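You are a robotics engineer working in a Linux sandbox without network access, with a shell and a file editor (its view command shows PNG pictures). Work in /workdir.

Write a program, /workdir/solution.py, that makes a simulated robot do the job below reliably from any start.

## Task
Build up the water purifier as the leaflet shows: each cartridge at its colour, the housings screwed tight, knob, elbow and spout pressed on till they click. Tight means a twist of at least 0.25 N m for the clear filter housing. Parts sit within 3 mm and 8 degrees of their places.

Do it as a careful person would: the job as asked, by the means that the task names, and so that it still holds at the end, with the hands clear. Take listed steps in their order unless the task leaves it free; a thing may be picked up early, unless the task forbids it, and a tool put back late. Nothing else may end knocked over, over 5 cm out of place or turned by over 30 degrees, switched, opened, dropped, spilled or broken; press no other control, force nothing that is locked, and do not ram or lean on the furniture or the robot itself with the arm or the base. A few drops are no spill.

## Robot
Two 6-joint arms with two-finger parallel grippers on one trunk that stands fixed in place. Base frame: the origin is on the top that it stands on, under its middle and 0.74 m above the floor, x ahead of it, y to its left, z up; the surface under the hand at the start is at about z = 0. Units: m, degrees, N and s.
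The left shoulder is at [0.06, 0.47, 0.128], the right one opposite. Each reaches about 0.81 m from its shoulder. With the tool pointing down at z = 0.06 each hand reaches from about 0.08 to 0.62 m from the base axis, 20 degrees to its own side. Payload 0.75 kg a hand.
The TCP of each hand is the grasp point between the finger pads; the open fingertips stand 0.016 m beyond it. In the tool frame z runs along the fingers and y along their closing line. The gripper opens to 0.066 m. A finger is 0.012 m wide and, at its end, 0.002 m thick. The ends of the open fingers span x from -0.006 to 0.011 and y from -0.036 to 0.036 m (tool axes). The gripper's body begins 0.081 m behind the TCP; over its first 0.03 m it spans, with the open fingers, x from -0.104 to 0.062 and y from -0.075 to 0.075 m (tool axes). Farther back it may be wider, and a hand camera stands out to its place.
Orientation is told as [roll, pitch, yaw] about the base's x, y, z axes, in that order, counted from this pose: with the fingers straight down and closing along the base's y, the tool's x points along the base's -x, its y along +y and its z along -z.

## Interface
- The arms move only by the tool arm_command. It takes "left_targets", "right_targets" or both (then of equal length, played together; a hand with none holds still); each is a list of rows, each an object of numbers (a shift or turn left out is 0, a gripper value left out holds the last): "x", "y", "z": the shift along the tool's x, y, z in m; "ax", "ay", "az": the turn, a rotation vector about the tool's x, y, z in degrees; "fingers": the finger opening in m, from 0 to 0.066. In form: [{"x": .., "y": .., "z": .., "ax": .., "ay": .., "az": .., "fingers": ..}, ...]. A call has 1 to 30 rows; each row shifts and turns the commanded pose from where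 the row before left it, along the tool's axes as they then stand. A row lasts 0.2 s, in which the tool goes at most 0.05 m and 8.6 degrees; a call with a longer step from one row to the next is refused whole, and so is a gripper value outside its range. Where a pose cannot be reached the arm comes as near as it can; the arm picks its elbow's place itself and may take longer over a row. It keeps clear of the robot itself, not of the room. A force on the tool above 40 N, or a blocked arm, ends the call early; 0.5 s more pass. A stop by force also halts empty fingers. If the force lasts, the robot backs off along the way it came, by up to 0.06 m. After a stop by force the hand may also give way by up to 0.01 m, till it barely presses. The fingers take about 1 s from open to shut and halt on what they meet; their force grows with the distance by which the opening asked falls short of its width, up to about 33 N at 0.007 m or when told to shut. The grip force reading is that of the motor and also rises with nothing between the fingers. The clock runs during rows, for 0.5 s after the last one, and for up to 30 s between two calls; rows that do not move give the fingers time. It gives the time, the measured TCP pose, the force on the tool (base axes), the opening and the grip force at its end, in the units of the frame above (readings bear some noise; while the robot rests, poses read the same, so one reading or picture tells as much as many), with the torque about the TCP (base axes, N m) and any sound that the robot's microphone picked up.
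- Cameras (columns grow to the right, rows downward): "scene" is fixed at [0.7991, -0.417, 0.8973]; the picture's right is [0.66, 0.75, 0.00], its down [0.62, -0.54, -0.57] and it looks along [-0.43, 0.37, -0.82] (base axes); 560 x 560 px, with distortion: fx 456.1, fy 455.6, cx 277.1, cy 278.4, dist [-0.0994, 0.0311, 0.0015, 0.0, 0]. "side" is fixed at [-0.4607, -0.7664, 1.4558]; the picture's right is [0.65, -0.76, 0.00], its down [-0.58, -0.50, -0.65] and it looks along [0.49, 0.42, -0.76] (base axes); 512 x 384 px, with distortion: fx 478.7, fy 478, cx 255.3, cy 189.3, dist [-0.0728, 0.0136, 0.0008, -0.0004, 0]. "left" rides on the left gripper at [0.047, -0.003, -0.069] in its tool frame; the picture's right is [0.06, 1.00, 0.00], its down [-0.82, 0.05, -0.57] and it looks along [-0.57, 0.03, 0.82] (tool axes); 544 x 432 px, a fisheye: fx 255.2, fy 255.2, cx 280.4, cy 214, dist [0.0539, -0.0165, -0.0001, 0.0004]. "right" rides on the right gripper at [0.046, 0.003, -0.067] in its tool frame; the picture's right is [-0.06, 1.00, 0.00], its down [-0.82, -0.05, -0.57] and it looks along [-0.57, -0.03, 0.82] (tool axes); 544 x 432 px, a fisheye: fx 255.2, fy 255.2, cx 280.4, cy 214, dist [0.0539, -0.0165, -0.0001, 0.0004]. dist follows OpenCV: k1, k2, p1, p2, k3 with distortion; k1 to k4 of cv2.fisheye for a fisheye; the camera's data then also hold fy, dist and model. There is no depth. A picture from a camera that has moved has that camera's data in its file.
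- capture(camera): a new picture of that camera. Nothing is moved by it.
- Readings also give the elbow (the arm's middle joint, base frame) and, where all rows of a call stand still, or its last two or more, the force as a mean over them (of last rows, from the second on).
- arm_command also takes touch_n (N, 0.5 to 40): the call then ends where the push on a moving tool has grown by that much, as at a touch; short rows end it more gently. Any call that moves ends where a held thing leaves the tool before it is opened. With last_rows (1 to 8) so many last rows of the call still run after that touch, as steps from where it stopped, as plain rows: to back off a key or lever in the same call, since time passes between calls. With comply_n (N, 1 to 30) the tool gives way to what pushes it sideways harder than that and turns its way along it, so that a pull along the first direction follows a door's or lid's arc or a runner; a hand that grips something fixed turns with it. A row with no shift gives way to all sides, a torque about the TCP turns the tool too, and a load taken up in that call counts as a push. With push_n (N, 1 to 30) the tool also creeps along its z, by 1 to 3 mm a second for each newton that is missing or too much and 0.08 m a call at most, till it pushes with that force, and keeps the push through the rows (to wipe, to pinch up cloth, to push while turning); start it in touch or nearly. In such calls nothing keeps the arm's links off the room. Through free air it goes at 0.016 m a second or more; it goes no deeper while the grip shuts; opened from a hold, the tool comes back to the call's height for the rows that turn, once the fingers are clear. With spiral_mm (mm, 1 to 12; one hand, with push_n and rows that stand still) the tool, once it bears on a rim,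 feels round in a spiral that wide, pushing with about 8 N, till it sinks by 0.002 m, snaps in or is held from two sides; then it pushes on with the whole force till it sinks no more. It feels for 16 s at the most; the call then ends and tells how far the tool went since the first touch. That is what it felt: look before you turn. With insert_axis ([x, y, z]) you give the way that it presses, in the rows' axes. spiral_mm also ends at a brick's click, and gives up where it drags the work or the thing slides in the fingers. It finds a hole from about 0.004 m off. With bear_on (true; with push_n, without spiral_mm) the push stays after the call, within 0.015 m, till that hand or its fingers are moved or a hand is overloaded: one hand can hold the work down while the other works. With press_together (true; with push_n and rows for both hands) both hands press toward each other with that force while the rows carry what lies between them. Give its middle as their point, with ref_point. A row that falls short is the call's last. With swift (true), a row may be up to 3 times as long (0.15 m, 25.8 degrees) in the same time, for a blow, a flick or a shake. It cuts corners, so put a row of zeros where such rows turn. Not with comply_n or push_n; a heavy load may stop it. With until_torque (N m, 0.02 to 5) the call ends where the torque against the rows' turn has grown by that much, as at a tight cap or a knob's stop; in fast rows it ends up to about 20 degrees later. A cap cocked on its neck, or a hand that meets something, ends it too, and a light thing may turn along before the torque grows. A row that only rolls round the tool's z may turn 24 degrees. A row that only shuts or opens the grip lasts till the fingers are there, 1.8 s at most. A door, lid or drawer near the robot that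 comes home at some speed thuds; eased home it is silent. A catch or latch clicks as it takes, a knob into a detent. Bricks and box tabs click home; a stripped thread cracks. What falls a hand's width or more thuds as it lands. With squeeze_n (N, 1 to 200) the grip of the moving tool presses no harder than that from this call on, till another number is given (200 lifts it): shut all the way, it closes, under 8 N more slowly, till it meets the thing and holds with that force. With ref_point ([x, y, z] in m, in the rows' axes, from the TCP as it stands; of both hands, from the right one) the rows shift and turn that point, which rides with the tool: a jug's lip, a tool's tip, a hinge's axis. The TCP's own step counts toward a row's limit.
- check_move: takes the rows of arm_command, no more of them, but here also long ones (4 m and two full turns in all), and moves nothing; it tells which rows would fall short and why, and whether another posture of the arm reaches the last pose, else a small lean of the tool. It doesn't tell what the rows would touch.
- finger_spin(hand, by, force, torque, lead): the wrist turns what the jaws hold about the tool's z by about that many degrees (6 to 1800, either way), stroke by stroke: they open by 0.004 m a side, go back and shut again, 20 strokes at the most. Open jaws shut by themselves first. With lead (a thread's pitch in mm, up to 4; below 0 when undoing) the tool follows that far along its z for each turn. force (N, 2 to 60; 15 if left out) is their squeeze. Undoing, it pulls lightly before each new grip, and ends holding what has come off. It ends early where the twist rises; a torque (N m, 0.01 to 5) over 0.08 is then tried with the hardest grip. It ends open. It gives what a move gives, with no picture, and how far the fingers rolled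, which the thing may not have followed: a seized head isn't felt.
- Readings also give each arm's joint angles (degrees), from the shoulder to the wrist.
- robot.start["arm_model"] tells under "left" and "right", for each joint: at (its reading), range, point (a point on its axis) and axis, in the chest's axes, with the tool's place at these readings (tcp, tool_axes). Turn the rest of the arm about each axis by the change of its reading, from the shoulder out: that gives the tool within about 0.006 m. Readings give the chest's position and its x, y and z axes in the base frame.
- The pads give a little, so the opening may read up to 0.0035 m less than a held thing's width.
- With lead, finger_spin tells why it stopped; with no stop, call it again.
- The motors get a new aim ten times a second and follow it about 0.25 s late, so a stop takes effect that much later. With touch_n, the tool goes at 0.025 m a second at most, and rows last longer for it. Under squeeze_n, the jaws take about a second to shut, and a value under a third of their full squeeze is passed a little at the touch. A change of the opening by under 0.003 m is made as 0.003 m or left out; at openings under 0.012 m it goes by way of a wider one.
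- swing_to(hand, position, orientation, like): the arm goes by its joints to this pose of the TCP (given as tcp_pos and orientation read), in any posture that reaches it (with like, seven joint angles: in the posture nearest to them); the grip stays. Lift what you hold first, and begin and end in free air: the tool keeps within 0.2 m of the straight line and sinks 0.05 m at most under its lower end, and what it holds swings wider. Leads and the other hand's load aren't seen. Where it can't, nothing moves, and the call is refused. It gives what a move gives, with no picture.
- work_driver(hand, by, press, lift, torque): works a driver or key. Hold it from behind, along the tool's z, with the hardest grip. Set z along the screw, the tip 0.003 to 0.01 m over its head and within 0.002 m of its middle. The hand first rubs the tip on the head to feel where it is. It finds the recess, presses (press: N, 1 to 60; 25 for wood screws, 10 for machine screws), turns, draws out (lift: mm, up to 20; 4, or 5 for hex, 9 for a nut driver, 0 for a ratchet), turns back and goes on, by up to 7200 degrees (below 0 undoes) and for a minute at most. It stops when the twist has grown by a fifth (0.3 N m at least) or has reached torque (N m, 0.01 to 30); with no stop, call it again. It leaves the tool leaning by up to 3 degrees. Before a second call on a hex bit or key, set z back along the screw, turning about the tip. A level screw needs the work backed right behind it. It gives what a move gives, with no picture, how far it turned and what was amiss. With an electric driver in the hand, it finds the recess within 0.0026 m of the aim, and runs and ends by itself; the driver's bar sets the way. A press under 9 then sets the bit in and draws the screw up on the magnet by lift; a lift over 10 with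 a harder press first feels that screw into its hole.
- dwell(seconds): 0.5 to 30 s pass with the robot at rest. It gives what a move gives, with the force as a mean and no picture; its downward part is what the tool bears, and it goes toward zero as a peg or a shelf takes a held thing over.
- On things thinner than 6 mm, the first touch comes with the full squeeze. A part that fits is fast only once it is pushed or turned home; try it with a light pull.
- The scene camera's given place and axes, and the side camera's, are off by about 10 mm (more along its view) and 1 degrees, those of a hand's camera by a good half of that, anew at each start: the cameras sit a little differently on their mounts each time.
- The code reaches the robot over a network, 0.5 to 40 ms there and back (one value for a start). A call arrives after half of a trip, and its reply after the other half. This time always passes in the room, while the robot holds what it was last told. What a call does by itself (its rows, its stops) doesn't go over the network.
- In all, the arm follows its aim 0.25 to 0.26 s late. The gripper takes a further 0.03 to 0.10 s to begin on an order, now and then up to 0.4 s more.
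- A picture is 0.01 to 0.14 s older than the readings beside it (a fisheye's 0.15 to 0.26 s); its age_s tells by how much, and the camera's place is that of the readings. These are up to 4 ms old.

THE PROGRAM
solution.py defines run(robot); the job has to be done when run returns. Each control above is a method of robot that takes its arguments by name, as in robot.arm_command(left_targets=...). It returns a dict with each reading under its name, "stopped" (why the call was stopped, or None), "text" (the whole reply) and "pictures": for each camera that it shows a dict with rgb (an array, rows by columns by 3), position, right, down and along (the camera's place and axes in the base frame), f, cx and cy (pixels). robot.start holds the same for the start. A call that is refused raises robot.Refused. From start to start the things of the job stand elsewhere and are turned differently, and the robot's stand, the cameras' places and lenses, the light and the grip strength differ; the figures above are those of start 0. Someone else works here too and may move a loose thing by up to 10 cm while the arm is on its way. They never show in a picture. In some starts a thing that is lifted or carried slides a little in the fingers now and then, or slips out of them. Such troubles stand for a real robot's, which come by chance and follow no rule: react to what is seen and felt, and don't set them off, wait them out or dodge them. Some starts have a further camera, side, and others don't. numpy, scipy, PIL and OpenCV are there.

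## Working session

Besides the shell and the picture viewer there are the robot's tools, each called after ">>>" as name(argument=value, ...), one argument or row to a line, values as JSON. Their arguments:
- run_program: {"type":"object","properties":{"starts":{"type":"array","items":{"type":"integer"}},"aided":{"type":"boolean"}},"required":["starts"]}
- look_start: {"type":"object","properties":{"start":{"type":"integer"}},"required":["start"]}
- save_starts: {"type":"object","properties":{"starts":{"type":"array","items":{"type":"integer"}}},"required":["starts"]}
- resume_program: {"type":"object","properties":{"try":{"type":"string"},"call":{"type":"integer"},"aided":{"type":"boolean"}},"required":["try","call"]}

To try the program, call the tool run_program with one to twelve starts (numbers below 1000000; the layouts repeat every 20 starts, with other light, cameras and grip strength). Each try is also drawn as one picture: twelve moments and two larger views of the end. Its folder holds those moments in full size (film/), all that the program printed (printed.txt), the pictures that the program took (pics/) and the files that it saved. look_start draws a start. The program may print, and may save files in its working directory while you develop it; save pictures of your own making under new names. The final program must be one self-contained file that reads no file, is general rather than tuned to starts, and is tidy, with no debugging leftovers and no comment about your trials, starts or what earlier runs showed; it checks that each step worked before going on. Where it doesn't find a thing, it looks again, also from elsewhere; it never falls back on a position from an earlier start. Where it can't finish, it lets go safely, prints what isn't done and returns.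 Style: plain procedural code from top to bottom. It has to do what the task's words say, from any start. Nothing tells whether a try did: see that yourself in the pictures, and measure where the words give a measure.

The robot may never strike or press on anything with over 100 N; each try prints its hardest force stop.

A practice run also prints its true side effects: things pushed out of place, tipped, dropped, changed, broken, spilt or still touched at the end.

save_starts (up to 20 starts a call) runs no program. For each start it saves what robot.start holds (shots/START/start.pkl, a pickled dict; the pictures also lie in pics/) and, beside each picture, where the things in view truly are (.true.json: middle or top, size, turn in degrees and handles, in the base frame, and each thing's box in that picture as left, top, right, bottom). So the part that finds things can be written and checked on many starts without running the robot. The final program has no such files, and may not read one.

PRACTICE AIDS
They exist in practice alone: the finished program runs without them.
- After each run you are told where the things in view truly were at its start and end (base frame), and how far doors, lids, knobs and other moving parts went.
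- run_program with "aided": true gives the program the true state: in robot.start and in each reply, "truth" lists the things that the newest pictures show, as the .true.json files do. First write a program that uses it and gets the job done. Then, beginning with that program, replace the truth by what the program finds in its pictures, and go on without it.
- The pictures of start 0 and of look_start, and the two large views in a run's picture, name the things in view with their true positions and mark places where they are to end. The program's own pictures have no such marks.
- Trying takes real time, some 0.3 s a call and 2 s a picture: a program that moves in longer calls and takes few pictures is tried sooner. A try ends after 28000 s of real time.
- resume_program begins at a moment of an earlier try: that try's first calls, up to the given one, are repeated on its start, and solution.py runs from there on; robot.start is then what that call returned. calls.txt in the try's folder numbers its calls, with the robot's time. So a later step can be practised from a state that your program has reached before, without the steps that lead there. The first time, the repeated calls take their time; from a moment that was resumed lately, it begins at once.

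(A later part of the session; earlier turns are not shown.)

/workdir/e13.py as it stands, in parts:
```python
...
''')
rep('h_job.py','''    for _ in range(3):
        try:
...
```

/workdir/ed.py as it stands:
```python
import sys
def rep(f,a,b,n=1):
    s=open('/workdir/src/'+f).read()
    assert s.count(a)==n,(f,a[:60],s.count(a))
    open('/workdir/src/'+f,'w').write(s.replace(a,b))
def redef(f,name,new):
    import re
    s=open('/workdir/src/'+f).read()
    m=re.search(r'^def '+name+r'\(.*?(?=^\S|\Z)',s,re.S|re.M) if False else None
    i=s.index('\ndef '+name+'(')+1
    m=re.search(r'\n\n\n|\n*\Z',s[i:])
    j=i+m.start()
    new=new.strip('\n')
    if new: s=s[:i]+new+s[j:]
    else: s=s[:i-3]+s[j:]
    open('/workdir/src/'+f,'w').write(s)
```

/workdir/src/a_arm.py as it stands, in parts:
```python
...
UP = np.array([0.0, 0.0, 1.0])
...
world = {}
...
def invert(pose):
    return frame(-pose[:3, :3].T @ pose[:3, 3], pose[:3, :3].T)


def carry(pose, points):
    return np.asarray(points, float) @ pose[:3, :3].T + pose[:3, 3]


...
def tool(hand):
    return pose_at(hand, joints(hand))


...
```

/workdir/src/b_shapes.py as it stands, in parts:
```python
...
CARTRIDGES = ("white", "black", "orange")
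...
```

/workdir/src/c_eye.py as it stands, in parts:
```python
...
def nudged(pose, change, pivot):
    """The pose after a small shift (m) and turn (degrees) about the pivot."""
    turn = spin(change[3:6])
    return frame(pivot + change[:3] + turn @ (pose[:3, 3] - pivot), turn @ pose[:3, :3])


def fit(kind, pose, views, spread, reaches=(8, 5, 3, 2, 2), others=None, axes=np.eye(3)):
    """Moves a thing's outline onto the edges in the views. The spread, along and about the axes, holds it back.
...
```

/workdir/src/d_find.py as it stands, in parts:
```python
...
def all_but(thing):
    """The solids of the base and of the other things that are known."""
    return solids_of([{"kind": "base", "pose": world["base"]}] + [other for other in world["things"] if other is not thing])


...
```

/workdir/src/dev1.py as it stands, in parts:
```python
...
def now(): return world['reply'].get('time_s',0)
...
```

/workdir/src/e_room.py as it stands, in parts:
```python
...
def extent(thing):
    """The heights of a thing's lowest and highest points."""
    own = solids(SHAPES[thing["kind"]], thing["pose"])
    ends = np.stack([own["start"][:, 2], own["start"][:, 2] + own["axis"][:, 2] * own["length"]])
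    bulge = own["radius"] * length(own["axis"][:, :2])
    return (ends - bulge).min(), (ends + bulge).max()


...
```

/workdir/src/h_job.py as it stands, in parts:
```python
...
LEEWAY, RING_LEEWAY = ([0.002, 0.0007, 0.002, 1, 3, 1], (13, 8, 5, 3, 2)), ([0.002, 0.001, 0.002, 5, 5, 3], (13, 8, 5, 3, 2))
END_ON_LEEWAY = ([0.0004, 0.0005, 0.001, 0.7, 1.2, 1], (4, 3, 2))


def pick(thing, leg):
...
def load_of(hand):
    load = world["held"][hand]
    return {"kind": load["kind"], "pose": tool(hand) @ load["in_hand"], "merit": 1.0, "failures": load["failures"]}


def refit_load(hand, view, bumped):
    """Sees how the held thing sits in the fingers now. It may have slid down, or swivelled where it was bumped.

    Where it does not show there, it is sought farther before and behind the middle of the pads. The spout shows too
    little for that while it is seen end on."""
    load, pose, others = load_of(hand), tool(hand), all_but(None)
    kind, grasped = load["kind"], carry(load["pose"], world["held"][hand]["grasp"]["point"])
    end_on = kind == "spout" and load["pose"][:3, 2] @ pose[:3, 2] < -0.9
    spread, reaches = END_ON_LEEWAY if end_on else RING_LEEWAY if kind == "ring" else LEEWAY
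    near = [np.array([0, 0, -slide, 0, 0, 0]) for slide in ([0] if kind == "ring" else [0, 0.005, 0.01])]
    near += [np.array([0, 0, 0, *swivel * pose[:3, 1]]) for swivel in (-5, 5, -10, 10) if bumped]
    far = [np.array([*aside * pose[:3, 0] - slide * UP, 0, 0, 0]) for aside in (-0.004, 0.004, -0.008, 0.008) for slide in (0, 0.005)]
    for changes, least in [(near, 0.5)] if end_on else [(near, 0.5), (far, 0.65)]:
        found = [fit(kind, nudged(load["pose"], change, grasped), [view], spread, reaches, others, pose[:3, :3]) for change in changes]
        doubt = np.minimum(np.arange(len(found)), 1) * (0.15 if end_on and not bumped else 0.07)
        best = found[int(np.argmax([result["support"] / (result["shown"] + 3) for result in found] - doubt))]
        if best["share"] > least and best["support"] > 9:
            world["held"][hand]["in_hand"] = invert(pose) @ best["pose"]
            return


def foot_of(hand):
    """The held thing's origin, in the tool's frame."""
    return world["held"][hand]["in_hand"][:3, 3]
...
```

```bash
cd /workdir && python3 - <<'EOF'
from ed import *
redef('h_job.py','refit_load','''def refit_load(hand, view, bumped):
    """Sees how the held thing sits in the fingers now. It may have slid down, or swivelled where it was bumped.

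    Where it does not show there, it is sought farther before and behind the middle of the pads. The spout shows too
    little for that while it is seen end on."""
    load, pose, others = load_of(hand), tool(hand), all_but(None)
    kind, grasped = load["kind"], carry(load["pose"], world["held"][hand]["grasp"]["point"])
    end_on = kind == "spout" and load["pose"][:3, 2] @ pose[:3, 2] < -0.9
    spread, reaches = END_ON_LEEWAY if end_on else RING_LEEWAY if kind == "ring" else LEEWAY
    above = min(extent(load)[1] - grasped[2], 0.032) if kind in TALL and not end_on else 0
    slides = [0] if kind == "ring" else [0, 0.005, 0.01, *np.arange(0.016, above + 0.008, 0.006)]
    near = [np.array([0, 0, -slide, 0, 0, 0]) for slide in slides]
    near += [np.array([0, 0, 0, *swivel * pose[:3, 1]]) for swivel in (-5, 5, -10, 10) if bumped]
    far = [np.array([*aside * pose[:3, 0] - slide * UP, 0, 0, 0]) for aside in (-0.004, 0.004, -0.008, 0.008) for slide in (0, 0.005)]
    for changes, least in [(near, 0.5)] if end_on else [(near, 0.5), (far, 0.65)]:
        found = [fit(kind, nudged(load["pose"], change, grasped), [view], spread, reaches, others, pose[:3, :3]) for change in changes]
        doubt = np.minimum(np.arange(len(found)), 1) * (0.15 if end_on and not bumped else 0.07)
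        doubt += [0.06 * (change[2] < -0.012) for change in changes]
        best = found[int(np.argmax([result["support"] / (result["shown"] + 3) for result in found] - doubt))]
        if best["share"] > least and best["support"] > 9:
            world["held"][hand]["in_hand"] = invert(pose) @ best["pose"]
            return
''')
rep('h_job.py','''END_ON_LEEWAY = ([0.0004, 0.0005, 0.001, 0.7, 1.2, 1], (4, 3, 2))
''','''END_ON_LEEWAY = ([0.0004, 0.0005, 0.001, 0.7, 1.2, 1], (4, 3, 2))
TALL = ("housing", "spout", *CARTRIDGES)    # these can slide far in the fingers without falling out
''')
EOF
grep -n "^TALL" -B4 -A3 src/h_job.py; cat src/b_shapes.py src/g_base.py
```

```text
6-
7-# How freely a held thing is fitted to a picture, and how far off (pixels) its edges are sought.
8-LEEWAY, RING_LEEWAY = ([0.002, 0.0007, 0.002, 1, 3, 1], (13, 8, 5, 3, 2)), ([0.002, 0.001, 0.002, 5, 5, 3], (13, 8, 5, 3, 2))
9-END_ON_LEEWAY = ([0.0004, 0.0005, 0.001, 0.7, 1.2, 1], (4, 3, 2))
10:TALL = ("housing", "spout", *CARTRIDGES)    # these can slide far in the fingers without falling out
11-
12-
13-def pick(thing, leg):


# ---------------------------------------------------------------- shapes
# Every thing is a list of cylinders (start, end, radius, tint) in its own frame, z up as it is fitted.

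def upright(low, high, radius, tint, x=0.0, y=0.0):
    return (x, y, low), (x, y, high), radius, tint


def tube(points, radius, tint):
    return [(tuple(a), tuple(b), radius, tint) for a, b in zip(points, points[1:])]


def circle(radius, count, first=0, last=360):
    angles = np.radians(np.linspace(first, last, count))
    return radius * np.stack([np.cos(angles), np.sin(angles), 0 * angles], 1)


SLAB = np.array([0.135, 0.066, 0.030])     # half length, half width and height of the purifier's base
BOSSES = [(-0.088, 0.028), (0.0, 0.028), (0.088, 0.028)]
BOSS_TOP, CARTRIDGE_TOP = 0.0435, 0.1295
INLET, STEM, OUTLET = (-0.112, -0.044), (0.0, -0.044), (0.112, -0.044)
PORT_TOP, PLUG_SEAT = 0.043, 0.030
PORTS, LOOSE_LEAN = {"elbow": (INLET, OUTLET), "spout": (OUTLET,)}, 6    # where these may stand loose, and how they lean there

RING_RADIUS, RING_WALL = 0.026, 0.0022
NECK = [(0, 0.0315), (0, 0.1042), (0.0029, 0.1149), (0.0107, 0.1226), (0.0213, 0.1255), (0.0372, 0.1255), (0.045, 0.1223),
        (0.0482, 0.1145), (0.0482, 0.099)]
CARTRIDGES = ("white", "black", "orange")
ROUND, SNAPS = ("ring", "stopper", "housing", "knob", *CARTRIDGES), ("knob", "elbow", "spout")

SHAPES = {
    "base": [upright(SLAB[2], BOSS_TOP, 0.0233, "blue", *at) for at in BOSSES]
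    + [upright(BOSS_TOP, 0.058, 0.006, None, *at) for at in BOSSES]
    + [upright(SLAB[2], PORT_TOP, 0.0095, None, *at) for at in (INLET, OUTLET)]
    + [upright(SLAB[2], PORT_TOP + 0.0002, 0.006, "hole", *at) for at in (INLET, OUTLET)]
    + [upright(SLAB[2], 0.046, 0.0035, None, *STEM)],
    "ring": tube(circle(RING_RADIUS * 1.0086, 25), RING_WALL, "red"),
    "stopper": [upright(0, 0.008, 0.0065, "blue"), upright(0.008, 0.016, 0.016, "blue"), upright(0.016, 0.018, 0.014, "blue")],
    "housing": [upright(0, 0.0155, 0.028, "blue"), upright(0.0155, 0.1085, 0.027, "clear"), upright(0.1085, 0.112, 0.025, "clear"),
                upright(0.112, 0.114, 0.021, "clear")],
    "knob": [upright(0, 0.017, 0.014, "black"), upright(0.017, 0.019, 0.012, "black")],
    "elbow": [upright(0, 0.0133, 0.0048, "blue"), upright(0.0133, 0.035, 0.0089, "blue"), upright(0.035, 0.036, 0.008, "blue"),
              ((0, 0, 0.0273), (0, -0.024, 0.0273), 0.0063, "blue"), ((0, -0.024, 0.0273), (0, -0.027, 0.0273), 0.0058, None)],
    "spout": [upright(0, 0.0143, 0.005, "collar"), upright(0.0143, 0.0305, 0.0089, "collar"), upright(0.031, 0.0315, 0.008, "steel")]
    + tube([(0, -y, z) for y, z in NECK], 0.0047, "steel"),
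    "holder": [upright(0, 0.014, 0.011, "white"), upright(0.001, 0.0142, 0.0055, "hole")],
}
for colour in CARTRIDGES:
    SHAPES[colour] = [upright(0, 0.085, 0.0191, colour), upright(-0.0002, 0.0852, 0.0063, "hole")]

# The parts by which these things show best from above while they stand, and while they lie.
TELLTALES = {"housing": [upright(0.06, 0.114, 0.0265, "clear")],
             "spout": [upright(0, 0.013, 0.012, "black"), upright(0.027, 0.031, 0.008, "collar"),
                       upright(0.026, 0.092, 0.0045, "dim"), ((0, -0.008, 0.128), (0, -0.041, 0.128), 0.003, "steel")],
             "holder": SHAPES["holder"][1:]}
LYING_TELLTALES = {"spout": [upright(0, 0.1, 0.003, "collar")] + tube([(0, -y, z) for y, z in NECK[3:]], 0.003, "steel")}

# How things rest when they are loose: their turn from upright, their origin's height, the bearings to try, how likely it is.
STANDING, ON_SIDE, ON_HEAD = np.eye(3), about_y(90), about_y(180)
POSTURES = {
    "ring": [(STANDING, 0.0095, 1, 1), (STANDING, 0.002, 1, 1), (STANDING, 0.03, 1, 0.7), (STANDING, 0.042, 1, 0.7)],
    "stopper": [(STANDING, 0, 1, 1), (about_y(37), 0.004, 8, 0.9), (ON_SIDE, 0.016, 8, 0.7), (ON_HEAD, 0.018, 1, 0.4)],
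    "housing": [(STANDING, 0, 1, 1), (ON_SIDE, 0.028, 24, 0.7), (ON_HEAD, 0.114, 1, 0.7)],
    "knob": [(STANDING, 0, 1, 1), (ON_SIDE, 0.014, 8, 0.7)],
    "elbow": [(STANDING, 0, 12, 1), (ON_SIDE @ about_z(6), 0.009, 12, 1), (ON_SIDE.T @ about_z(-6), 0.009, 12, 1)],
    "spout": [(spin([2.5, 0, 0]), 0.007, 24, 1), (ON_SIDE, 0.007, 72, 0.5), (ON_SIDE.T, 0.007, 72, 0.5)],
    "holder": [(STANDING, 0, 1, 1)],
    **{colour: [(STANDING, 0, 1, 1), (ON_SIDE, 0.019, 24, 0.7)] for colour in CARTRIDGES},
}
RESTING = {"ring": POSTURES["ring"][1:2], "stopper": [*POSTURES["stopper"][::2], (about_y(99), 0.0184, 8, 0.7)],
           "elbow": POSTURES["elbow"][1:], "spout": POSTURES["spout"][1:],
           **{kind: POSTURES[kind][:2] for kind in ("housing", "knob", *CARTRIDGES)}}

# The share of its outline that a thing must show, if not the usual 0.6.
LEAST_SHARE = {"housing": 0.45, "stopper": 0.5, "knob": 0.72, "spout": 0.54}


def shape_of(kind):
    """The base's shape includes what has been fitted to it."""
    return SHAPES[kind] + world["fitted"] if kind == "base" else SHAPES[kind]


def middle_of(kind):
    ends = np.reshape([c[:2] for c in SHAPES[kind]], (-1, 3))
    return (ends.min(0) + ends.max(0)) / 2


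def solids(shape, pose):
    """The cylinders of a shape at a pose, as arrays."""
    start, end = carry(pose, [c[0] for c in shape]), carry(pose, [c[1] for c in shape])
    return {"start": start, "axis": unit(end - start), "length": length(end - start),
            "radius": np.array([c[2] for c in shape]), "tint": np.array([str(c[3]) for c in shape], object)}


def joined(groups):
    return {key: np.concatenate([group[key] for group in groups]) for key in groups[0]}


def ray_hits(origin, rays, group):
    """For each ray and cylinder the distance at which the ray enters it, or infinity."""
    away = origin - group["start"]
    height, slope = np.sum(away * group["axis"], 1), rays @ group["axis"].T
    a = np.maximum(1 - slope ** 2, 1e-9)
    b = rays @ away.T - height * slope
    square = b * b - a * (np.sum(away ** 2, 1) - height ** 2 - group["radius"] ** 2)
    root, slope = np.sqrt(np.maximum(square, 0)), np.where(np.abs(slope) < 1e-9, 1e-9, slope)
    first, second = -height / slope, (group["length"] - height) / slope
    enter = np.maximum((-b - root) / a, np.minimum(first, second))
    leave = np.minimum((-b + root) / a, np.maximum(first, second))
    return np.where((square > 0) & (enter < leave) & (leave > 0), enter, np.inf)


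def distances(points, group):
    """For each point and cylinder how far the point is outside it; below zero it is inside."""
    height = points @ group["axis"].T - np.sum(group["start"] * group["axis"], 1)
    square = np.sum(points ** 2, 1)[:, None] - 2 * points @ group["start"].T + np.sum(group["start"] ** 2, 1) - height ** 2
    beside, beyond = np.sqrt(np.maximum(square, 0)) - group["radius"], np.maximum(-height, height - group["length"])
    return np.minimum(np.maximum(beside, beyond), 0) + np.hypot(np.maximum(beside, 0), np.maximum(beyond, 0))


# ---------------------------------------------------------------- bringing the base within reach

def refit_base(view, others=None):
    """Fits the base anew to this view. Where little of it shows, or only dimly, it is taken to stand where it stood."""
    found = near = fit("base", world["base"], [view], [0.002, 0.002, 0.001, 0.3, 0.3, 1], (8, 5, 3, 2, 2), others)
    if near["share"] < 0.55 and near["shown"] >= 70:
        guess = slid_into_place(view, "base", world["base"], 40)
        found = fit("base", guess, [view], [0.005, 0.005, 0.001, 0.3, 0.3, 3], (10, 8, 5, 3, 2, 2), others)
        if found["share"] < 0.55 and near["share"] < 0.35:
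            raise Trouble("the base is not where it was")
    if found["share"] < 0.55:
        return {"pose": world["base"], "support": 0}
    moved = base_apart(world["base"], found["pose"]) > 0.0025
    if moved:
        found = fit("base", levelled(found["pose"]), [view], [0.003, 0.003, 0.001, 0.3, 0.3, 1.5], (4, 3, 2, 2), others)
    if moved or found["support"] > 80:
        world["base"] = levelled(found["pose"])
    return found


def seek_base():
    """Looks where the base should be, and over the whole table if it is not there."""
    hand, middle = nearest_hand(world["base"][:3, 3]), carry(world["base"], [0, 0, 0.04])
    give_way_to(hand)
    postures = viewpoints(hand, middle, 0.25, 0.35, CRUISE + 0.01)
    costs = [length(q - joints(hand)) / 100 - 3 * unit(pose_at(hand, q)[:3, 3] - middle)[2] for q in postures]
    travel(hand, pose_at(hand, postures[np.argmin(costs)]))
    try:
        refit_base(look(hand))
    except Trouble:
        world["base"] = find_base_anywhere()[0]


def find_base_anywhere():
    views = []
    for number in range(len(ROUNDS)):
        views += survey(number)
        world.setdefault("white", {hand: colour_cast([view for view in views if view["hand"] == hand]) for hand in HANDS})
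        found = find_base(views)
        if found is not None:
            return found, views
    raise Trouble("the base is not to be found")


def choose_places():
    """Where the base has room to turn, and where both hands can work on it, its front toward the parts that go there."""
    sheet = world["sheet"]
    cells = np.dstack([sheet["cells"], np.zeros(sheet["cells"].shape[:2])])[::2, ::2].reshape(-1, 3)
    own = np.all(np.abs(carry(invert(world["base"]), cells)) < SLAB + 0.012, 1)
    taken = cells[(layer(sheet, "wood", 0)[1][::2, ::2].ravel() < 0.5) & ~own & (np.abs(cells[:, 1]) < 0.28)]
    fronts = [centre_of(thing)[1] for thing in world["things"] if thing["kind"] in ("housing", "knob", "elbow", "spout")]
    front, back, facing = ("left", "right", 180) if sum(fronts) > 0 else ("right", "left", 0)

    def awkwardness(pose):
        bosses, ports = carry(pose, [(*at, 0) for at in BOSSES])[:, :2], carry(pose, [(*at, 0) for at in (INLET, OUTLET)])[:, :2]
        from_front, from_back = (length(bosses - SHOULDER[hand][:2]) for hand in (front, back))
        beyond = [np.minimum(from_front, from_back).max() - 0.53, 2 * (0.165 - length(bosses).min()), (from_front.max() - 0.57) / 2,
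                  (from_back.max() - 0.56) / 2, (length(ports - SHOULDER[front][:2]).max() - 0.53) / 2]
        covered = np.sum(np.all(np.abs(carry(invert(pose), taken)) < SLAB + 0.008, 1))
        return 100 * np.maximum(beyond, 0).sum() + covered / 80 + abs(pose[1, 0]) + abs(pose[1, 3])

    work = min((flat_pose(x, y, facing + yaw) for x in np.arange(0.23, 0.305, 0.01) for y in np.arange(-0.1, 0.105, 0.01)
                for yaw in range(-15, 16, 5)), key=awkwardness)
    turning = min((np.array([x, y, 0]) for x in np.arange(0.22, 0.345, 0.01) for y in np.arange(-0.1, 0.105, 0.005)),
                  key=lambda spot: np.sum(length(taken - spot) < length(SLAB[:2]) + 0.004) / 500 + length(spot - work[:3, 3]))
    return turning, work


def base_apart(pose, other):
    """About how far the end bosses are from one pose of the base to another."""
    return length(pose[:2, 3] - other[:2, 3]) + 0.09 * np.radians(abs(wrap(bearing(pose[:, 0]) - bearing(other[:, 0]))))


def base_path(turning, work):
    corners = [world["base"], work]
    if angle_between(world["base"][:3, 0], work[:3, 0]) > 25:
        corners[1:1] = frame(turning, world["base"][:3, :3]), frame(turning, work[:3, :3])
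    return [corners[0]] + [blend(a, b, share) for a, b in zip(corners, corners[1:])
                           for share in np.linspace(0, 1, int(base_apart(a, b) / 0.02) + 2)[1:]]


def boss_holds(hand, path):
    """Ways to hold a boss, each with how many poses of the path the arm can follow and what that costs."""
    group, found = obstacles(), []
    for boss, closing, grasp in itertools.product(BOSSES, range(0, 360, 15), fan((0, 0, 0.0385), 0.0466, (15, 30, 45), depth=0.012)):
        hold, costs, roll = flat_pose(*boss, closing) @ grasp["pose"], [], None
        for pose in path:
            cost = posture_cost(hand, pose @ hold, 0.025 if costs else 0.07)
            q = joints_for(hand, pose @ hold)
            if cost > 2.2 or (costs and abs(q[5] - roll) > 90) or clearance(carry(pose @ hold, HAND_BODY), group) < 0.015:
                break
            costs, roll = costs + [cost], q[5]
        if len(costs) > 1:
            found.append({"hold": hold, "boss": boss, "count": len(costs), "cost": np.mean(costs) + grasp["cost"] + 2 * (boss[0] == 0)})
    return found


def plan_drag(path):
    """A hold for each hand, and the part of the path along which they can take the base."""
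    pairs = [pair for pair in itertools.product(*(boss_holds(hand, path) for hand in HANDS)) if pair[0]["boss"] != pair[1]["boss"]]
    for pair in sorted(pairs, key=lambda pair: sum(way["cost"] for way in pair) - 0.5 * min(way["count"] for way in pair)):
        left, right = (carry(way["hold"], HAND_BODY[::3]) for way in pair)
        count = min(way["count"] for way in pair)
        uncrossed = all(carry(pose, left.mean(0))[1] > carry(pose, right.mean(0))[1] for pose in path[:count])
        if uncrossed and length(left[:, None] - right).min() > 0.035:
            return {hand: way["hold"] for hand, way in zip(HANDS, pair)}, path[1:count]
    raise Trouble("the hands cannot take hold of the base")


def homeward(hand, pose, distance, height):
    """The pose, raised and shifted toward where the hand parks."""
    way = (pose_at(hand, parking(hand)) - pose)[:3, 3] * [1, 1, 0]
    return shifted(pose, distance * unit(way) + height * UP)


def drag(holding, path):
    """Both hands take a boss, bear part of the base's weight and slide it along the path."""
    give_way_to(HANDS[0])
    grip(WIDE_OPEN, *HANDS)
    for hand in HANDS:
        above = shifted(world["base"] @ holding[hand], 0.07 * UP)
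        aside = homeward(hand, above, 0.08, 0.06)
        travel(hand, aside if easy_joints(hand, aside) is not None else above)
    glide({hand: shifted(world["base"] @ holding[hand], 0.06 * UP) for hand in HANDS})
    refit_base(look(HANDS[0]))
    glide({hand: shifted(world["base"] @ holding[hand], 0.025 * UP) for hand in HANDS})
    glide({hand: world["base"] @ holding[hand] for hand in HANDS}, 0.01)
    for hand in HANDS:
        settle(hand, world["base"] @ holding[hand], tolerance=0.002, tries=2)
    grip(0, *HANDS)
    held = {hand: invert(world["base"]) @ tool(hand) for hand in HANDS}
    try:
        if any(abs(finger_gap(hand) - 0.0455) > 0.004 for hand in HANDS):
            raise Trouble("a hand has missed its boss")
        play({hand: [joints_for(hand, shifted(tool(hand), 0.02 * UP))] for hand in HANDS}, 0.005)
        for _ in range(2 * len(path) + 3):
            while len(path) > 1 and base_apart(world["base"], path[0]) < 0.028:
                path = path[1:]
            missing = base_apart(world["base"], path[0])
            if missing < 0.006:
                break
            step = blend(world["base"], path[0], min(1, 0.04 / missing)) @ invert(world["base"])
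            goals = {hand: step @ frame(tool(hand)[:3, 3], (world["base"] @ held[hand])[:3, :3]) for hand in HANDS}
            play({hand: [joints_near(hand, goals[hand], joints(hand)) + world["aim"][hand] - joints(hand)] for hand in HANDS}, 0.012)
            (left, right), (left_now, right_now) = (held[hand][:3, 3] for hand in HANDS), (tool(hand)[:3, 3] for hand in HANDS)
            axes = about_z(bearing(left_now - right_now) - bearing(left - right))
            world["base"] = levelled(frame((left_now + right_now - axes @ (left + right)) / 2, axes))
    finally:
        relax(*HANDS)
        grip(WIDE_OPEN, *HANDS)
        glide({hand: shifted(tool(hand), 0.05 * UP) for hand in HANDS})
        glide({hand: homeward(hand, tool(hand), 0.07, 0.04) for hand in HANDS})


def bring_base():
    turning, work = choose_places()
    for _ in range(7):
        if length(world["base"][:2, 3] - work[:2, 3]) < 0.011 and angle_between(world["base"][:3, 0], work[:3, 0]) < 5:
            return
        try:
            drag(*plan_drag(base_path(turning, work)))
        except Trouble as trouble:
            print("moving the base:", trouble)
        seek_base()
```

```bash
cd /workdir && cat src/c_eye.py src/d_find.py
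```

```text
# ---------------------------------------------------------------- the hand cameras

def mount_of(hand, picture):
    """The camera's given place on the tool."""
    left, _, right = np.linalg.svd(np.stack([picture["right"], picture["down"], picture["along"]], 1))
    return invert(read_pose(hand)) @ frame(picture["position"], left @ right)


def true_mount(hand, calibration):
    mount = world["mount"][hand]
    return frame(mount[:3, 3] + calibration[EYE_SHIFT], spin(calibration[EYE_TURN]) @ mount[:3, :3])


def eye_pose(view, calibration=None):
    hand = view["hand"]
    calibration = world["calibration"][hand] if calibration is None else calibration
    return (foot_pose(hand, calibration) @ nominal_pose(hand, view["joints"] + calibration[OFFSETS])
            @ true_mount(hand, calibration))


def project(lens, eye, points):
    local = (points - eye[:3, 3]) @ eye[:3, :3]
    off_axis = np.hypot(local[..., 0], local[..., 1]) + 1e-12
    angle = np.minimum(np.arctan2(off_axis, local[..., 2]), 1.7)
    scale = angle * np.polyval([*lens["dist"][::-1], 1], angle ** 2) / off_axis
    return np.stack([lens["f"] * scale * local[..., 0] + lens["cx"], lens["fy"] * scale * local[..., 1] + lens["cy"]], -1)


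def sample(image, pixels):
    """The image's values at pixels given as rows by columns by 2."""
    pixels = pixels.astype(np.float32)
    return cv2.remap(image, pixels[..., 0], pixels[..., 1], cv2.INTER_LINEAR, borderMode=cv2.BORDER_CONSTANT)


def finger_section(depth, gap, tight=False):
    """The x and y ranges of one finger at this z of the tool; unless they are to be tight, with a margin toward the camera."""
    back = FINGERTIP - depth
    return ((max(-0.002 - 0.45 * back, -0.028), 0.010 + (0.27 if tight else 0.37) * min(back, 0.062)),
            (gap / 2, gap / 2 + min(0.002 + 0.38 * back, 0.025)))


def open_field(hand, lens, gap):
    """Where the picture shows the room, and neither the fingers nor the dark corners."""
    field = np.zeros(lens["rgb"].shape[:2], np.uint8)
    cv2.circle(field, (int(lens["cx"]), int(lens["cy"])), int(1.07 * lens["f"]), 1, -1)
    field[:3], field[-45:], field[:, :3], field[:, -3:] = 0, 0, 0, 0
    eye = true_mount(hand, world["calibration"][hand])
    for side, depth in itertools.product((-1, 1), np.arange(FINGERTIP, -0.075, -0.008)):
        corners = [(x, side * y, z) for z in (depth, depth - 0.008) for xs, ys in [finger_section(z, gap, hand in world["held"])]
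                   for x in np.linspace(*xs, 4) for y in np.linspace(*ys, 3)]
        cv2.fillConvexPoly(field, cv2.convexHull(project(lens, eye, np.array(corners)).astype(np.int32)), 0)
    return cv2.erode(field, np.ones((7, 7), np.uint8)).astype(np.float32)


def view_of(hand, picture):
    return {"hand": hand, "joints": read_joints(hand), "lens": picture, "maps": {},
            "field": open_field(hand, picture, finger_gap(hand))}


def look(hand):
    call("dwell", seconds=0.5)
    return view_of(hand, world["robot"].capture(camera=hand)["pictures"][hand])


def colour_cast(views):
    """The factors that make the grey trays neutral in a camera's pictures."""
    spots = np.mgrid[0.2:0.55:0.005, -0.5:0.5:0.005, 0:1].reshape(3, 1, -1).T.reshape(1, -1, 3)
    colours = []
    for view in views:
        pixels = project(view["lens"], eye_pose(view), spots)
        colours.append(sample(view["lens"]["rgb"], pixels)[sample(view["field"], pixels) > 0.99])
    colours = np.concatenate(colours).astype(float)
    red, green, blue = colours.T
    grey = colours[(np.abs(blue - red) < 0.14 * (blue + red)) & (green > 80) & (colours.max(1) < 235)]
    return np.median(grey[:, 1:2] / grey, 0) if len(grey) > 200 else np.ones(3)


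def balanced(view):
    """The picture without the camera's colour cast, scaled so that its usual brightness is 160."""
    if "balanced" not in view["maps"]:
        picture = view["lens"]["rgb"].astype(np.float32) * world["white"][view["hand"]].astype(np.float32)
        usual = np.median(picture[::4, ::4, 1][view["field"][::4, ::4] > 0])
        view["maps"]["balanced"] = picture * np.float32(np.clip(160 / max(usual, 1), 0.7, 1.6))
    return view["maps"]["balanced"]


def standing_out(view):
    """How much each pixel differs from the background around it."""
    picture = np.clip(balanced(view) * 0.8, 0, 255).astype(np.uint8)
    difference = cv2.GaussianBlur(picture.astype(np.float32) - cv2.medianBlur(picture, 51), (0, 0), 0.8)
    return np.abs(difference[..., 1]) + 1.5 * np.abs(difference[..., 2] - difference[..., 0])


def gleam(picture):
    """How much narrow stripes and spots are brighter than what is beside them."""
    disc = cv2.getStructuringElement(cv2.MORPH_ELLIPSE, (25, 25))
    return cv2.morphologyEx(cv2.GaussianBlur(picture, (0, 0), 0.7), cv2.MORPH_TOPHAT, disc)


def contrast_map(view, tint):
    """A picture that is brighter on things of this tint than around them. For white and steel any change of colour counts."""
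    if tint not in view["maps"]:
        red, green, blue = np.moveaxis(balanced(view), 2, 0)
        recipe = {"blue": lambda: 0.55 * blue - red, "clear": lambda: 2.5 * (0.9 * blue - red), "red": lambda: red - green,
                  "orange": lambda: 0.7 * red - blue, "slab": lambda: blue, "green": lambda: green,
                  "black": lambda: -np.maximum(red, blue), "hole": lambda: -red}
        view["maps"][tint] = np.ascontiguousarray(recipe[tint]()) if tint in recipe else balanced(view)
    return view["maps"][tint]


def drop_maps(views):
    for view in views:
        view["maps"].clear()


def ramp(values, low, high):
    return np.clip((values - low) / (high - low), 0, 1)


def likeness_map(view, tint):
    """From 0 to 1, how much each pixel looks like this tint."""
    if ("like", tint) not in view["maps"]:
        red, green, blue = np.moveaxis(balanced(view), 2, 0)
        cool, ruddy, yellow = ((a - b) / (a + b + 20) for a, b in ((blue, red), (red, green), (green, blue)))
        grey, glare = ramp(np.abs(cool), 0.16, 0.09), ramp(view["lens"]["rgb"], 238.0, 251.0)
        recipe = {"blue": lambda: ramp(cool, 0.19, 0.33), "clear": lambda: ramp(cool, 0.035, 0.09),
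                  "red": lambda: ramp(ruddy, 0.14, 0.26) * ramp(yellow, 0.16, 0.08),
                  "orange": lambda: ramp(red - blue + 40 * glare[..., 0], 95, 120) * ramp(yellow, 0.06, 0.12),
                  "white": lambda: np.maximum(ramp(green, 175, 215), glare[..., 1]) * grey,
                  "black": lambda: ramp(np.maximum(red, blue), 125, 90), "hole": lambda: ramp(red, 110, 60),
                  "steel": lambda: ramp(gleam(blue), 20, 50) * ramp(cool, 0.2, 0.1), "collar": lambda: likeness_map(view, "steel"),
                  "dim": lambda: ramp(gleam(-green), 25, 60) * ramp(np.abs(cool), 0.2, 0.1),
                  "plain": lambda: ramp(standing_out(view), 30, 14),
                  "wood": lambda: ramp(cool, -0.11, -0.16) * ramp(cool, -0.5, -0.42) * ramp(yellow, 0.02, 0.06)}
        view["maps"]["like", tint] = np.ascontiguousarray(recipe[tint](), np.float32)
    return view["maps"]["like", tint]


# ---------------------------------------------------------------- fitting outlines

def cylinder_outline(eye, start, axis, size, radius, bore):
    """Points on a cylinder's outline as seen from the eye, with the outline's direction and the way out."""
    height = np.dot(eye - start, axis)
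    toward = eye - start - height * axis
    edge = np.arccos(min(1.0, radius / (length(toward) + 1e-9)))
    first = unit(toward)
    second = np.cross(axis, first)
    rows = []
    if edge > 0.3 and not bore:
        count = int(size / 0.006 + 0.7)
        for side in (-edge, edge):
            out = np.cos(side) * first + np.sin(side) * second
            rows += [(start + (k + 0.5) / count * size * axis + radius * out, axis, out) for k in range(count)]
    if radius > 0.0046:
        count = int(12 + radius / 0.001)
        angles = ((np.arange(count) + 0.5) / count - 0.5) * 2 * np.pi
        outs = np.outer(np.cos(angles), first) + np.outer(np.sin(angles), second)
        for level, sign, faces_eye in ((0, -1, height < 0), (size, 1, height > size)):
            shown = outs[np.full(count, faces_eye) if bore else (np.abs(angles) > edge) == faces_eye]
            rows += zip(start + level * axis + radius * shown, np.cross(axis, shown), shown + sign * axis)
    return rows


def slab_outline(eye, pose):
    """The top edges of the base that stand against the table."""
    rows = []
    for side, sign in itertools.product((0, 1), (-1, 1)):
        out, along = sign * pose[:3, side], pose[:3, 1 - side]
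        middle = pose[:3, 3] + SLAB[side] * out + (SLAB[2] - 0.001) * pose[:3, 2]
        if np.dot(eye - middle, out) < 0:
            rows += [(middle + step * along, along, out + pose[:3, 2])
                     for step in np.arange(0.012 - SLAB[1 - side], SLAB[1 - side] - 0.011, 0.012)]
    return rows


def outline(view, kind, pose, others=None):
    """The visible outline of a thing: points, pixels, outward normals in the picture and tints."""
    eye, lens, own = eye_pose(view), view["lens"], solids(shape_of(kind), pose)
    rows, tints = [], []
    for start, axis, size, radius, tint in zip(*own.values()):
        found = cylinder_outline(eye[:3, 3], start, axis, size, radius, tint == "hole") if tint != "None" else []
        rows, tints = rows + found, tints + [tint] * len(found)
    if kind == "base":
        found = slab_outline(eye[:3, 3], pose)
        rows, tints = rows + found, tints + ["slab"] * len(found)
    (points, along, out), tints = np.moveaxis(np.array(rows), 1, 0), np.array(tints, object)
    sight = points - eye[:3, 3]
    across = unit(np.cross(along, sight))
    across *= np.sign(np.sum(across * out, 1))[:, None]
    scene = own if others is None else joined([own, others])
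    hits = ray_hits(eye[:3, 3], unit(sight + 0.0007 * across), scene)
    hidden = hits.min(1) < length(sight) - 0.002
    beside = np.where(np.isfinite(hits.min(1)), scene["tint"][hits.argmin(1)], "")
    merged, on_collar = beside == tints, (tints == "clear") & (beside == "blue")
    across[on_collar], tints[on_collar] = -across[on_collar], "blue"
    pixels = project(lens, eye, points)
    way = unit(project(lens, eye, points + 1e-4 * along) - pixels)
    normals = np.stack([way[:, 1], -way[:, 0]], 1)
    normals *= np.sign(np.sum(normals * (project(lens, eye, points + 1e-4 * across) - pixels), 1))[:, None]
    keep = ~hidden & ~merged & (sample(view["field"], pixels[None])[0] > 0.99)
    return points[keep], pixels[keep], normals[keep], tints[keep]


def find_edges(view, pixels, normals, tints, reach):
    """How far along each normal the thing's edge lies, and whether there is a clear one."""
    steps = np.arange(-reach - 1.5, reach + 1.51, 0.5)
    offsets, clear = np.zeros(len(pixels)), np.zeros(len(pixels), bool)
    for tint in set(tints):
        chosen = tints == tint
        profile = sample(contrast_map(view, tint), pixels[chosen, None] + steps[:, None] * normals[chosen, None])
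        drop = profile[:, :-4] - profile[:, 4:]
        drop = length(drop) if drop.ndim == 3 else drop
        peaks = drop[:, 1:-1] * (drop[:, 1:-1] >= drop[:, :-2]) * (drop[:, 1:-1] >= drop[:, 2:])
        best, line = np.argmax(peaks * (1 - 0.4 * (steps[3:-3] / reach) ** 2), 1), np.arange(len(drop))
        before, peak, after = (drop[line, best + k] for k in range(3))
        offsets[chosen] = steps[3 + best] + np.clip((before - after) / np.minimum(before - 2 * peak + after, -1e-6), -2, 2) / 4
        clear[chosen] = peaks[line, best] > 16
    if len(pixels):
        beyond = pixels + (offsets + np.array([[3], [9]]))[..., None] * normals
        on_finger = (sample(contrast_map(view, "green"), beyond)[0] < 30) & (sample(view["field"], beyond)[1] < 0.99)
        clear &= ~on_finger | (tints == "hole")
    return offsets, clear


def nudged(pose, change, pivot):
    """The pose after a small shift (m) and turn (degrees) about the pivot."""
    turn = spin(change[3:6])
    return frame(pivot + change[:3] + turn @ (pose[:3, 3] - pivot), turn @ pose[:3, :3])


def fit(kind, pose, views, spread, reaches=(8, 5, 3, 2, 2), others=None, axes=np.eye(3)):
    """Moves a thing's outline onto the edges in the views. The spread, along and about the axes, holds it back.

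    Gives the pose, the share of the outline that lies on edges, the number of such points and the fit's information."""
    both = np.kron(np.eye(2), axes)
    prior = np.zeros((8, 8))
    prior[:6, :6], prior[6:, 6:] = both @ np.diag(np.asarray(spread, float) ** -2) @ both.T, np.eye(2) / 0.5 ** 2
    middle, total = middle_of(kind), np.zeros(8)
    for reach in reaches:
        pivot, rows, offsets, shown = carry(pose, middle), [np.zeros((0, 8))], [np.zeros(0)], 0
        for view in views:
            points, pixels, normals, tints = outline(view, kind, pose, others) if in_sight(view, pivot) else ([],) * 4
            if len(points):
                offset, clear = find_edges(view, pixels, normals, tints, reach)
                moved = project(view["lens"], eye_pose(view), points[:, None] + 1e-5 * np.eye(3))
                pull = np.sum((moved - pixels[:, None]) * normals[:, None], 2) / 1e-5
                row = np.column_stack([pull, np.radians(np.cross(points - pivot, pull)), tints != "slab", tints == "slab"])
                rows, offsets, shown = rows + [row[clear]], offsets + [offset[clear]], shown + len(points)
        rows, offsets, change = np.concatenate(rows), np.concatenate(offsets), np.zeros(8)
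        for scale in (reach / 2, reach / 3, reach / 4, reach / 4):
            weighed = rows.T / (1 + ((offsets - rows @ change) / scale) ** 2) / (2 * scale) ** 2
            change = np.linalg.solve(weighed @ rows + prior, weighed @ offsets - prior @ total)
        pose = nudged(pose, change, pivot)
        total[:6] += change[:6]
    support = int(np.sum(np.abs(offsets - rows @ change) < np.maximum(1.1, 0.0005 * length(rows[:, :3]))))
    information = np.linalg.inv(np.linalg.inv(weighed @ rows + prior)[:6, :6])
    return {"pose": pose, "share": support / max(shown, 1), "support": support, "shown": shown,
            "information": information, "pivot": pivot}


def fit_turned(kind, pose, *details):
    """As fit, but a thing that is not round is also tried from poses that are turned a little, the spout also tipped."""
    yaws, tips = [0] if kind in ROUND else [0, -7, 7, -14, 14], [0, 2.5, 5, -2.5] if kind == "spout" else [0]
    seeds = [frame(pose[:3, 3], about_z(yaw) @ pose[:3, :3]) @ tipped(tip) for yaw in yaws for tip in tips]
    return max((fit(kind, seed, *details) for seed in seeds), key=lambda result: result["support"] * result["share"])


def in_sight(view, point):
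    eye = eye_pose(view)
    return angle_between(point - eye[:3, 3], eye[:3, 2]) < 72


def slid_into_place(view, kind, pose, reach):
    """The pose after the shift across the picture that lays the outline best on edges."""
    points, pixels, normals, tints = outline(view, kind, pose)
< truncated lines 278-286 >
...se(view), points.mean(0)
    moved = project(view["lens"], eye, middle + 1e-3 * np.eye(3)) - project(view["lens"], eye, middle)
    return shifted(pose, 1e-3 * np.linalg.pinv(moved.T) @ shifts[np.argmax(score), 0])


# ---------------------------------------------------------------- calibrating the arms on the base

def sight_base(view):
    """Notes how the base stands to the camera in this view, if it shows clearly."""
    guess = slid_into_place(view, "base", world["base"], 44)
    found = fit("base", guess, [view], [0.03, 0.03, 0.03, 10, 10, 10], (12, 10, 8, 5, 3, 2, 2))
    drop_maps([view])
    if found["share"] > 0.7 and found["support"] > 70:
        to_eye = invert(eye_pose(view))
        both = np.kron(np.eye(2), to_eye[:3, :3])
        covariance = both @ np.linalg.inv(found["information"]) @ both.T + np.diag([1e-4] * 3 + [0.04] * 3) ** 2
        world["sightings"].append({"view": {key: view[key] for key in ("hand", "joints")}, "stand": len(world["stands"]) - 1,
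                                   "pose": to_eye @ found["pose"], "pivot": carry(invert(found["pose"]), found["pivot"]),
                                   "weight": np.linalg.cholesky(np.linalg.inv(covariance)).T})
    return found


def calibrate(least):
    """Finds both arms' calibration and where the base stood. Sightings that disagree with the rest are dropped;
    of the newest ones each hand must keep the least number."""
    size = len(CALIBRATION_SPREAD)

    def unpack(x):
        return ({hand: x[k * size:(k + 1) * size] * CALIBRATION_SPREAD for k, hand in enumerate(HANDS)},
                [flat_pose(*stand) for stand in x[2 * size:].reshape(-1, 3) * [0.01, 0.01, 1]])

    def misfit(x):
        calibration, stands = unpack(x)
        rows = [x[:2 * size]]
        for seen in world["sightings"]:
            pose = invert(eye_pose(seen["view"], calibration[seen["view"]["hand"]])) @ stands[seen["stand"]]
            rows.append(seen["weight"] @ np.concatenate([carry(pose, seen["pivot"]) - carry(seen["pose"], seen["pivot"]),
                                                         spin_of(pose[:3, :3] @ seen["pose"][:3, :3].T)]))
        return np.concatenate(rows)

    x = np.concatenate([world["calibration"][hand] / CALIBRATION_SPREAD for hand in HANDS]
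                       + [[100 * stand[0, 3], 100 * stand[1, 3], bearing(stand[:, 0])] for stand in world["stands"]])
    while True:
        newest = [seen["view"]["hand"] for seen in world["sightings"] if seen["stand"] == len(world["stands"]) - 1]
        if min(newest.count(hand) for hand in HANDS) < least:
            raise Trouble("the base does not show where it was seen")
        solution = least_squares(misfit, x, max_nfev=10)
        misfits = length(solution.fun[2 * size:].reshape(-1, 6))
        if misfits.max() < 8:
            break
        del world["sightings"][np.argmax(misfits)]
    if length(solution.x[:2 * size]) > 10:
        raise Trouble("the two hands do not agree on where the base is")
    old, (world["calibration"], world["stands"]) = world["calibration"], unpack(solution.x)
    world["base"] = world["stands"][-1]
    for hand in world["aim"]:
        world["aim"][hand] = world["aim"][hand] + (world["calibration"][hand] - old[hand])[OFFSETS]


# ---------------------------------------------------------------- finding things

CELL = 0.002
BENCH = (0.06, 0.64, -0.70, 0.70)     # x and y ranges in which things are looked for
TRAY_TOP, RIM_TOP, FOOT_RADIUS = 0.004, 0.008, 0.1
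LEAFLET_HALF, LEAFLET_LEAN = 0.21, 0.27

# Rows of marks by which the base is found, and how far behind its middle they lie.
BASE_MARKS = [([upright(SLAB[2], BOSS_TOP, 0.0233, "blue", x) for x, _ in BOSSES], BOSSES[0][1]),
              ([upright(SLAB[2], PORT_TOP, 0.006, "hole", x) for x, _ in (INLET, OUTLET)], INLET[1])]


def chart(views, area=BENCH):
    """A top view of an area that is drawn from several pictures, at any height."""
    xs, ys = np.arange(area[0], area[1], CELL), np.arange(area[2], area[3], CELL)
    return {"views": views, "corner": np.array([xs[0], ys[0]]), "cells": np.stack(np.meshgrid(xs, ys, indexing="ij"), -1),
            "rays": {}, "layers": {}}


def layer(sheet, tint, height):
    """The mean and the greatest likeness of a tint over the views, in the plane at this height."""
    level = round(height / CELL)
    if level not in sheet["rays"]:
        coarse = sheet["cells"][::5, ::5]
        points, sheet["rays"][level] = np.dstack([coarse, np.full(coarse.shape[:2], level * CELL)]), []
        for view in sheet["views"]:
            eye = eye_pose(view)
            nearness = ramp(length(points - eye[:3, 3]), 0.62, 0.3) ** 2
            sheet["rays"][level].append(np.dstack([project(view["lens"], eye, points), nearness]).astype(np.float32))
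    if (tint, level) not in sheet["layers"]:
        size = sheet["cells"].shape[1::-1]
        total, weights, best = (np.zeros(size[::-1], np.float32) for _ in range(3))
        for view, coarse in zip(sheet["views"], sheet["rays"][level]):
            fine = cv2.warpAffine(coarse, np.diag([5.0, 5.0, 0])[:2], size, borderMode=cv2.BORDER_REPLICATE)
            weight, value = sample(view["field"], fine) * fine[..., 2], sample(likeness_map(view, tint), fine)
            total, weights, best = total + weight * value, weights + weight, np.maximum(best, value * (weight > 0.1))
        sheet["layers"][tint, level] = total / (weights + 0.1), best
    return sheet["layers"][tint, level]


def match_map(sheet, shape, pose):
    """How well a thing, turned and raised as the pose says, matches at each cell."""
    group = solids(shape, pose)
    ends = np.concatenate([group["start"], group["start"] + group["axis"] * group["length"][:, None]])
    steps = np.arange(0, length(ends[:, :2]).max() + group["radius"].max() + 0.008, CELL)
    steps = np.concatenate([-steps[:0:-1], steps])
    cells = np.stack(np.meshgrid(steps, steps, indexing="ij"), -1).reshape(-1, 2)
    product, tints = 1, sorted(set(group["tint"]) - {"None"})
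    for tint in tints:
        own, score = group["tint"] == tint, 0
        low, high = ends[np.tile(own, 2), 2].min(), ends[np.tile(own, 2), 2].max()
        shares = (0.97,) if tint == "hole" else (0.6,) if high - low < 0.025 else (0.35, 0.65, 0.95)
        for height in CELL * np.round((low + (high - low) * np.array(shares)) / CELL):
            apart = distances(np.column_stack([cells, np.full(len(cells), height)]), group)
            inside = (apart[:, own].min(1) < 0) & ((apart[:, group["tint"] == "hole"] > 0.002).all(1) | (tint == "hole"))
            around = (apart[:, own].min(1) > 0.002) & (apart[:, own].min(1) < 0.008)
            if tint == "clear":
                around &= apart.min(1) > 0.002
            contrast = 1 if tint in ("steel", "collar", "dim", "black") else 0.6
            kernel = inside / max(inside.sum(), 1) - contrast * around / max(around.sum(), 1)
            score = score + cv2.filter2D(layer(sheet, tint, height)[0], -1, kernel.reshape(len(steps), -1).astype(np.float32),
                                         borderType=cv2.BORDER_CONSTANT) / len(shares)
        product = product * np.maximum(cv2.dilate(score, np.ones((5, 5))) if tint in ("steel", "dim") else score, 0.03)
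    return product ** (1 / len(tints))


def peaks(sheet, scores):
    """The best cells of several score maps, as (score, x, y, number of the map)."""
    best = np.max(scores, 0)
    rows, columns = np.nonzero((best == cv2.dilate(best, np.ones((13, 13), np.uint8))) & (best > 0.12))
    found = [(best[r, c], *sheet["cells"][r, c], int(np.argmax([score[r, c] for score in scores]))) for r, c in zip(rows, columns)]
    return sorted(found, reverse=True)


def nearest_views(views, point, count=6):
    def shows(view):
        return in_sight(view, point) and sample(view["field"], project(view["lens"], eye_pose(view), point)[None, None])[0, 0] > 0

    return sorted(filter(shows, views), key=lambda view: length(eye_pose(view)[:3, 3] - point))[:count]


def solids_of(things):
    return joined([solids(shape_of(thing["kind"]), thing["pose"]) for thing in things]) if things else None


def all_but(thing):
    """The solids of the base and of the other things that are known."""
    return solids_of([{"kind": "base", "pose": world["base"]}] + [other for other in world["things"] if other is not thing])


def centre_of(thing):
    return carry(thing["pose"], middle_of(thing["kind"]))


def overlaps(kind, pose, others):
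    """Whether a thing would lie inside another. A plug's shank may be in a port, and the knob on its stem."""
    own = solids(SHAPES[kind][kind in SNAPS:], pose)
    cores = np.concatenate([own["start"] + own["axis"] * own["length"][:, None] * share for share in (0.1, 0.5, 0.9)])
    return others is not None and distances(cores, others).min() < 0


def floors_under(point):
    """The heights of what a loose thing could lie on here, from low to high. A stopper may rest on its cartridge."""
    local = carry(invert(world["base"]), point)[:2]
    if world["begun"] == "stopper" and length(local - BOSSES).min() < 0.019:
        return [SLAB[2], CARTRIDGE_TOP]
    return [SLAB[2] if np.all(np.abs(local) < SLAB[:2]) else TRAY_TOP]


def wobble(kind):
    """By how many degrees a resting thing may lean from its posture."""
    return 2 if kind in ("elbow", "knob", "holder") else 8


def in_ports(views, kind, others):
    """The likeliest pose, if any, of a thing of this kind that stands in a port, however it is turned."""
    found = []
    for port, yaw in itertools.product(PORTS.get(kind, ()), range(0, 360, 12)):
        seed = world["base"] @ flat_pose(*port, yaw, PLUG_SEAT) @ tipped(LOOSE_LEAN - 1)
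        result = fit(kind, seed, nearest_views(views, seed[:3, 3], 4), [0.002, 0.002, 0.001, 2, 2, 8], (6, 4, 2, 2), others)
        found.append({**result, "kind": kind, "odds": 1, "merit": 0.7 * result["share"] ** 2})
    return sorted((thing for thing in found if thing["share"] > 0.55 and thing["support"] > 25), key=lambda thing: -thing["merit"])[:1]


def candidates(sheet, kind, count, others, floor=TRAY_TOP):
    """Fitted poses of things of this kind that lie on this floor in the charted area, each with a merit."""
    def possible(seed):
        centre = carry(seed[1], middle_of(kind))
        free = leaflet_distance(centre[None])[0] > 0 and min(length(centre[:2] - at[:2]) for at in SHOULDER.values()) > FOOT_RADIUS
        return free and floor in floors_under(centre) and not overlaps(kind, seed[1], others)

    found = []
    for rank, (axes, height, bearings, odds) in enumerate(POSTURES[kind]):
        poses = [frame([0, 0, height + floor], about_z(360 * k / bearings) @ axes) for k in range(bearings)]
        poses = [shifted(pose, -(pose[:3, :3] @ middle_of(kind)) * [1, 1, 0]) for pose in poses]
        shape = (LYING_TELLTALES if rank else TELLTALES).get(kind, SHAPES[kind])
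        seeds = [(score, shifted(poses[number], [x, y, 0]))
                 for score, x, y, number in peaks(sheet, [match_map(sheet, shape, pose) for pose in poses])]
        for score, pose in itertools.islice(filter(possible, seeds), count + (6 if kind in ("knob", "spout") else 2)):
            views = nearest_views(sheet["views"], carry(pose, middle_of(kind)))
            result = fit(kind, pose, views, [0.01, 0.01, 0.002, wobble(kind) / 3, wobble(kind) / 3, 25], (6, 4, 3, 2), others)
            doubts = sum(length(result["pivot"] - place) < 0.025 for name, place in world["decoys"] if name == kind)
            merit = odds * score * result["share"] ** (2 if kind == "knob" else 1) * 0.6 ** (doubts * doubts)
            found.append({**result, "kind": kind, "odds": odds, "merit": merit})
    return found


def area_around(point, half):
    return point[0] - half, point[0] + half, point[1] - half, point[1] + half


def search(views):
    """Lists the loose things that are still wanted, the most telling kinds first."""
    world["sheet"], world["things"] = chart(views), []
    on_base = chart(views, area_around(world["base"][:3, 3], 0.16))
    for kinds in (("housing",), CARTRIDGES, ("ring",), ("stopper", "elbow"), ("spout",), ("knob",)):
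        wanted, others = {kind: world["wanted"][kind] for kind in kinds}, all_but(None)
        found = [thing for kind in kinds if wanted[kind] for thing in candidates(world["sheet"], kind, wanted[kind], others)]
        if wanted.get(world["begun"]):
            found += [{**thing, "merit": 0.7 * thing["merit"]} for floor in floors_under(carry(world["base"], [*BOSSES[0], 0]))
                      for thing in candidates(on_base, world["begun"], 0, others, floor)] + in_ports(views, world["begun"], others)
        for thing in sorted(found, key=lambda thing: -thing["merit"]):
            if wanted[thing["kind"]] and thing["merit"] > 0.05 and not overlaps(thing["kind"], thing["pose"], all_but(None)):
                wanted[thing["kind"]] -= 1
                world["things"].append(thing)
        drop_maps(views)
        world["sheet"]["layers"].clear()


def find_base(views):
    """The base's pose from the picture that shows it best, or None."""
    found, turns = [], [flat_pose(0, 0, yaw) for yaw in range(0, 180, 6)]
    for view, (shape, row) in itertools.product(views, BASE_MARKS):
        sheet = chart([view], (0.08, 0.6, -0.3, 0.3))
        for _, x, y, number in peaks(sheet, [match_map(sheet, shape, turn) for turn in turns])[:1]:
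            for flip in (0, 180):
                pose = shifted(turns[number], [x, y, 0]) @ flat_pose(0, 0, flip) @ frame([0, -row, 0])
                found.append(fit("base", pose, [view], [0.03, 0.03, 0.03, 10, 10, 10], (10, 8, 5, 3, 2)))
        drop_maps([view])
    found = [result for result in found if result["share"] > 0.7 and result["support"] > 60]
    return levelled(max(found, key=lambda result: result["support"] * result["share"] ** 4)["pose"]) if found else None


def levelled(pose):
    return flat_pose(pose[0, 3], pose[1, 3], bearing(pose[:, 0]))


def find_leaflet(views):
    """The middle of the leaflet's front foot: a wide patch beyond the work that has bare table before and beside it."""
    sheet = chart(views, (0.4, 0.72, -0.5, 0.5))
    x, y = np.abs(np.mgrid[-40:41, -125:126] * CELL) * np.stack([np.sign(np.arange(-40, 41))[:, None], np.ones((81, 1))])
    parts = [(x > 0) & (y < LEAFLET_HALF), (x < 0) & (x > -0.011) & (y < 0.12), (x > 0.02) & (y > LEAFLET_HALF)]
    kernel = sum(weight * part / part.sum() for weight, part in zip((-2, 0.7, 1.3), parts))
    score = cv2.filter2D(layer(sheet, "wood", 0)[0], -1, kernel.astype(np.float32))[:-45]
    return sheet["cells"][np.unravel_index(np.argmax(score), score.shape)]


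def leaflet_distance(points):
    foot, middle = world["leaflet"]
    before, beside = foot + LEAFLET_LEAN * points[:, 2] - points[:, 0], np.abs(points[:, 1] - middle) - LEAFLET_HALF
    return np.minimum(np.maximum(before, beside), 0) + np.hypot(np.maximum(before, 0), np.maximum(beside, 0))
```

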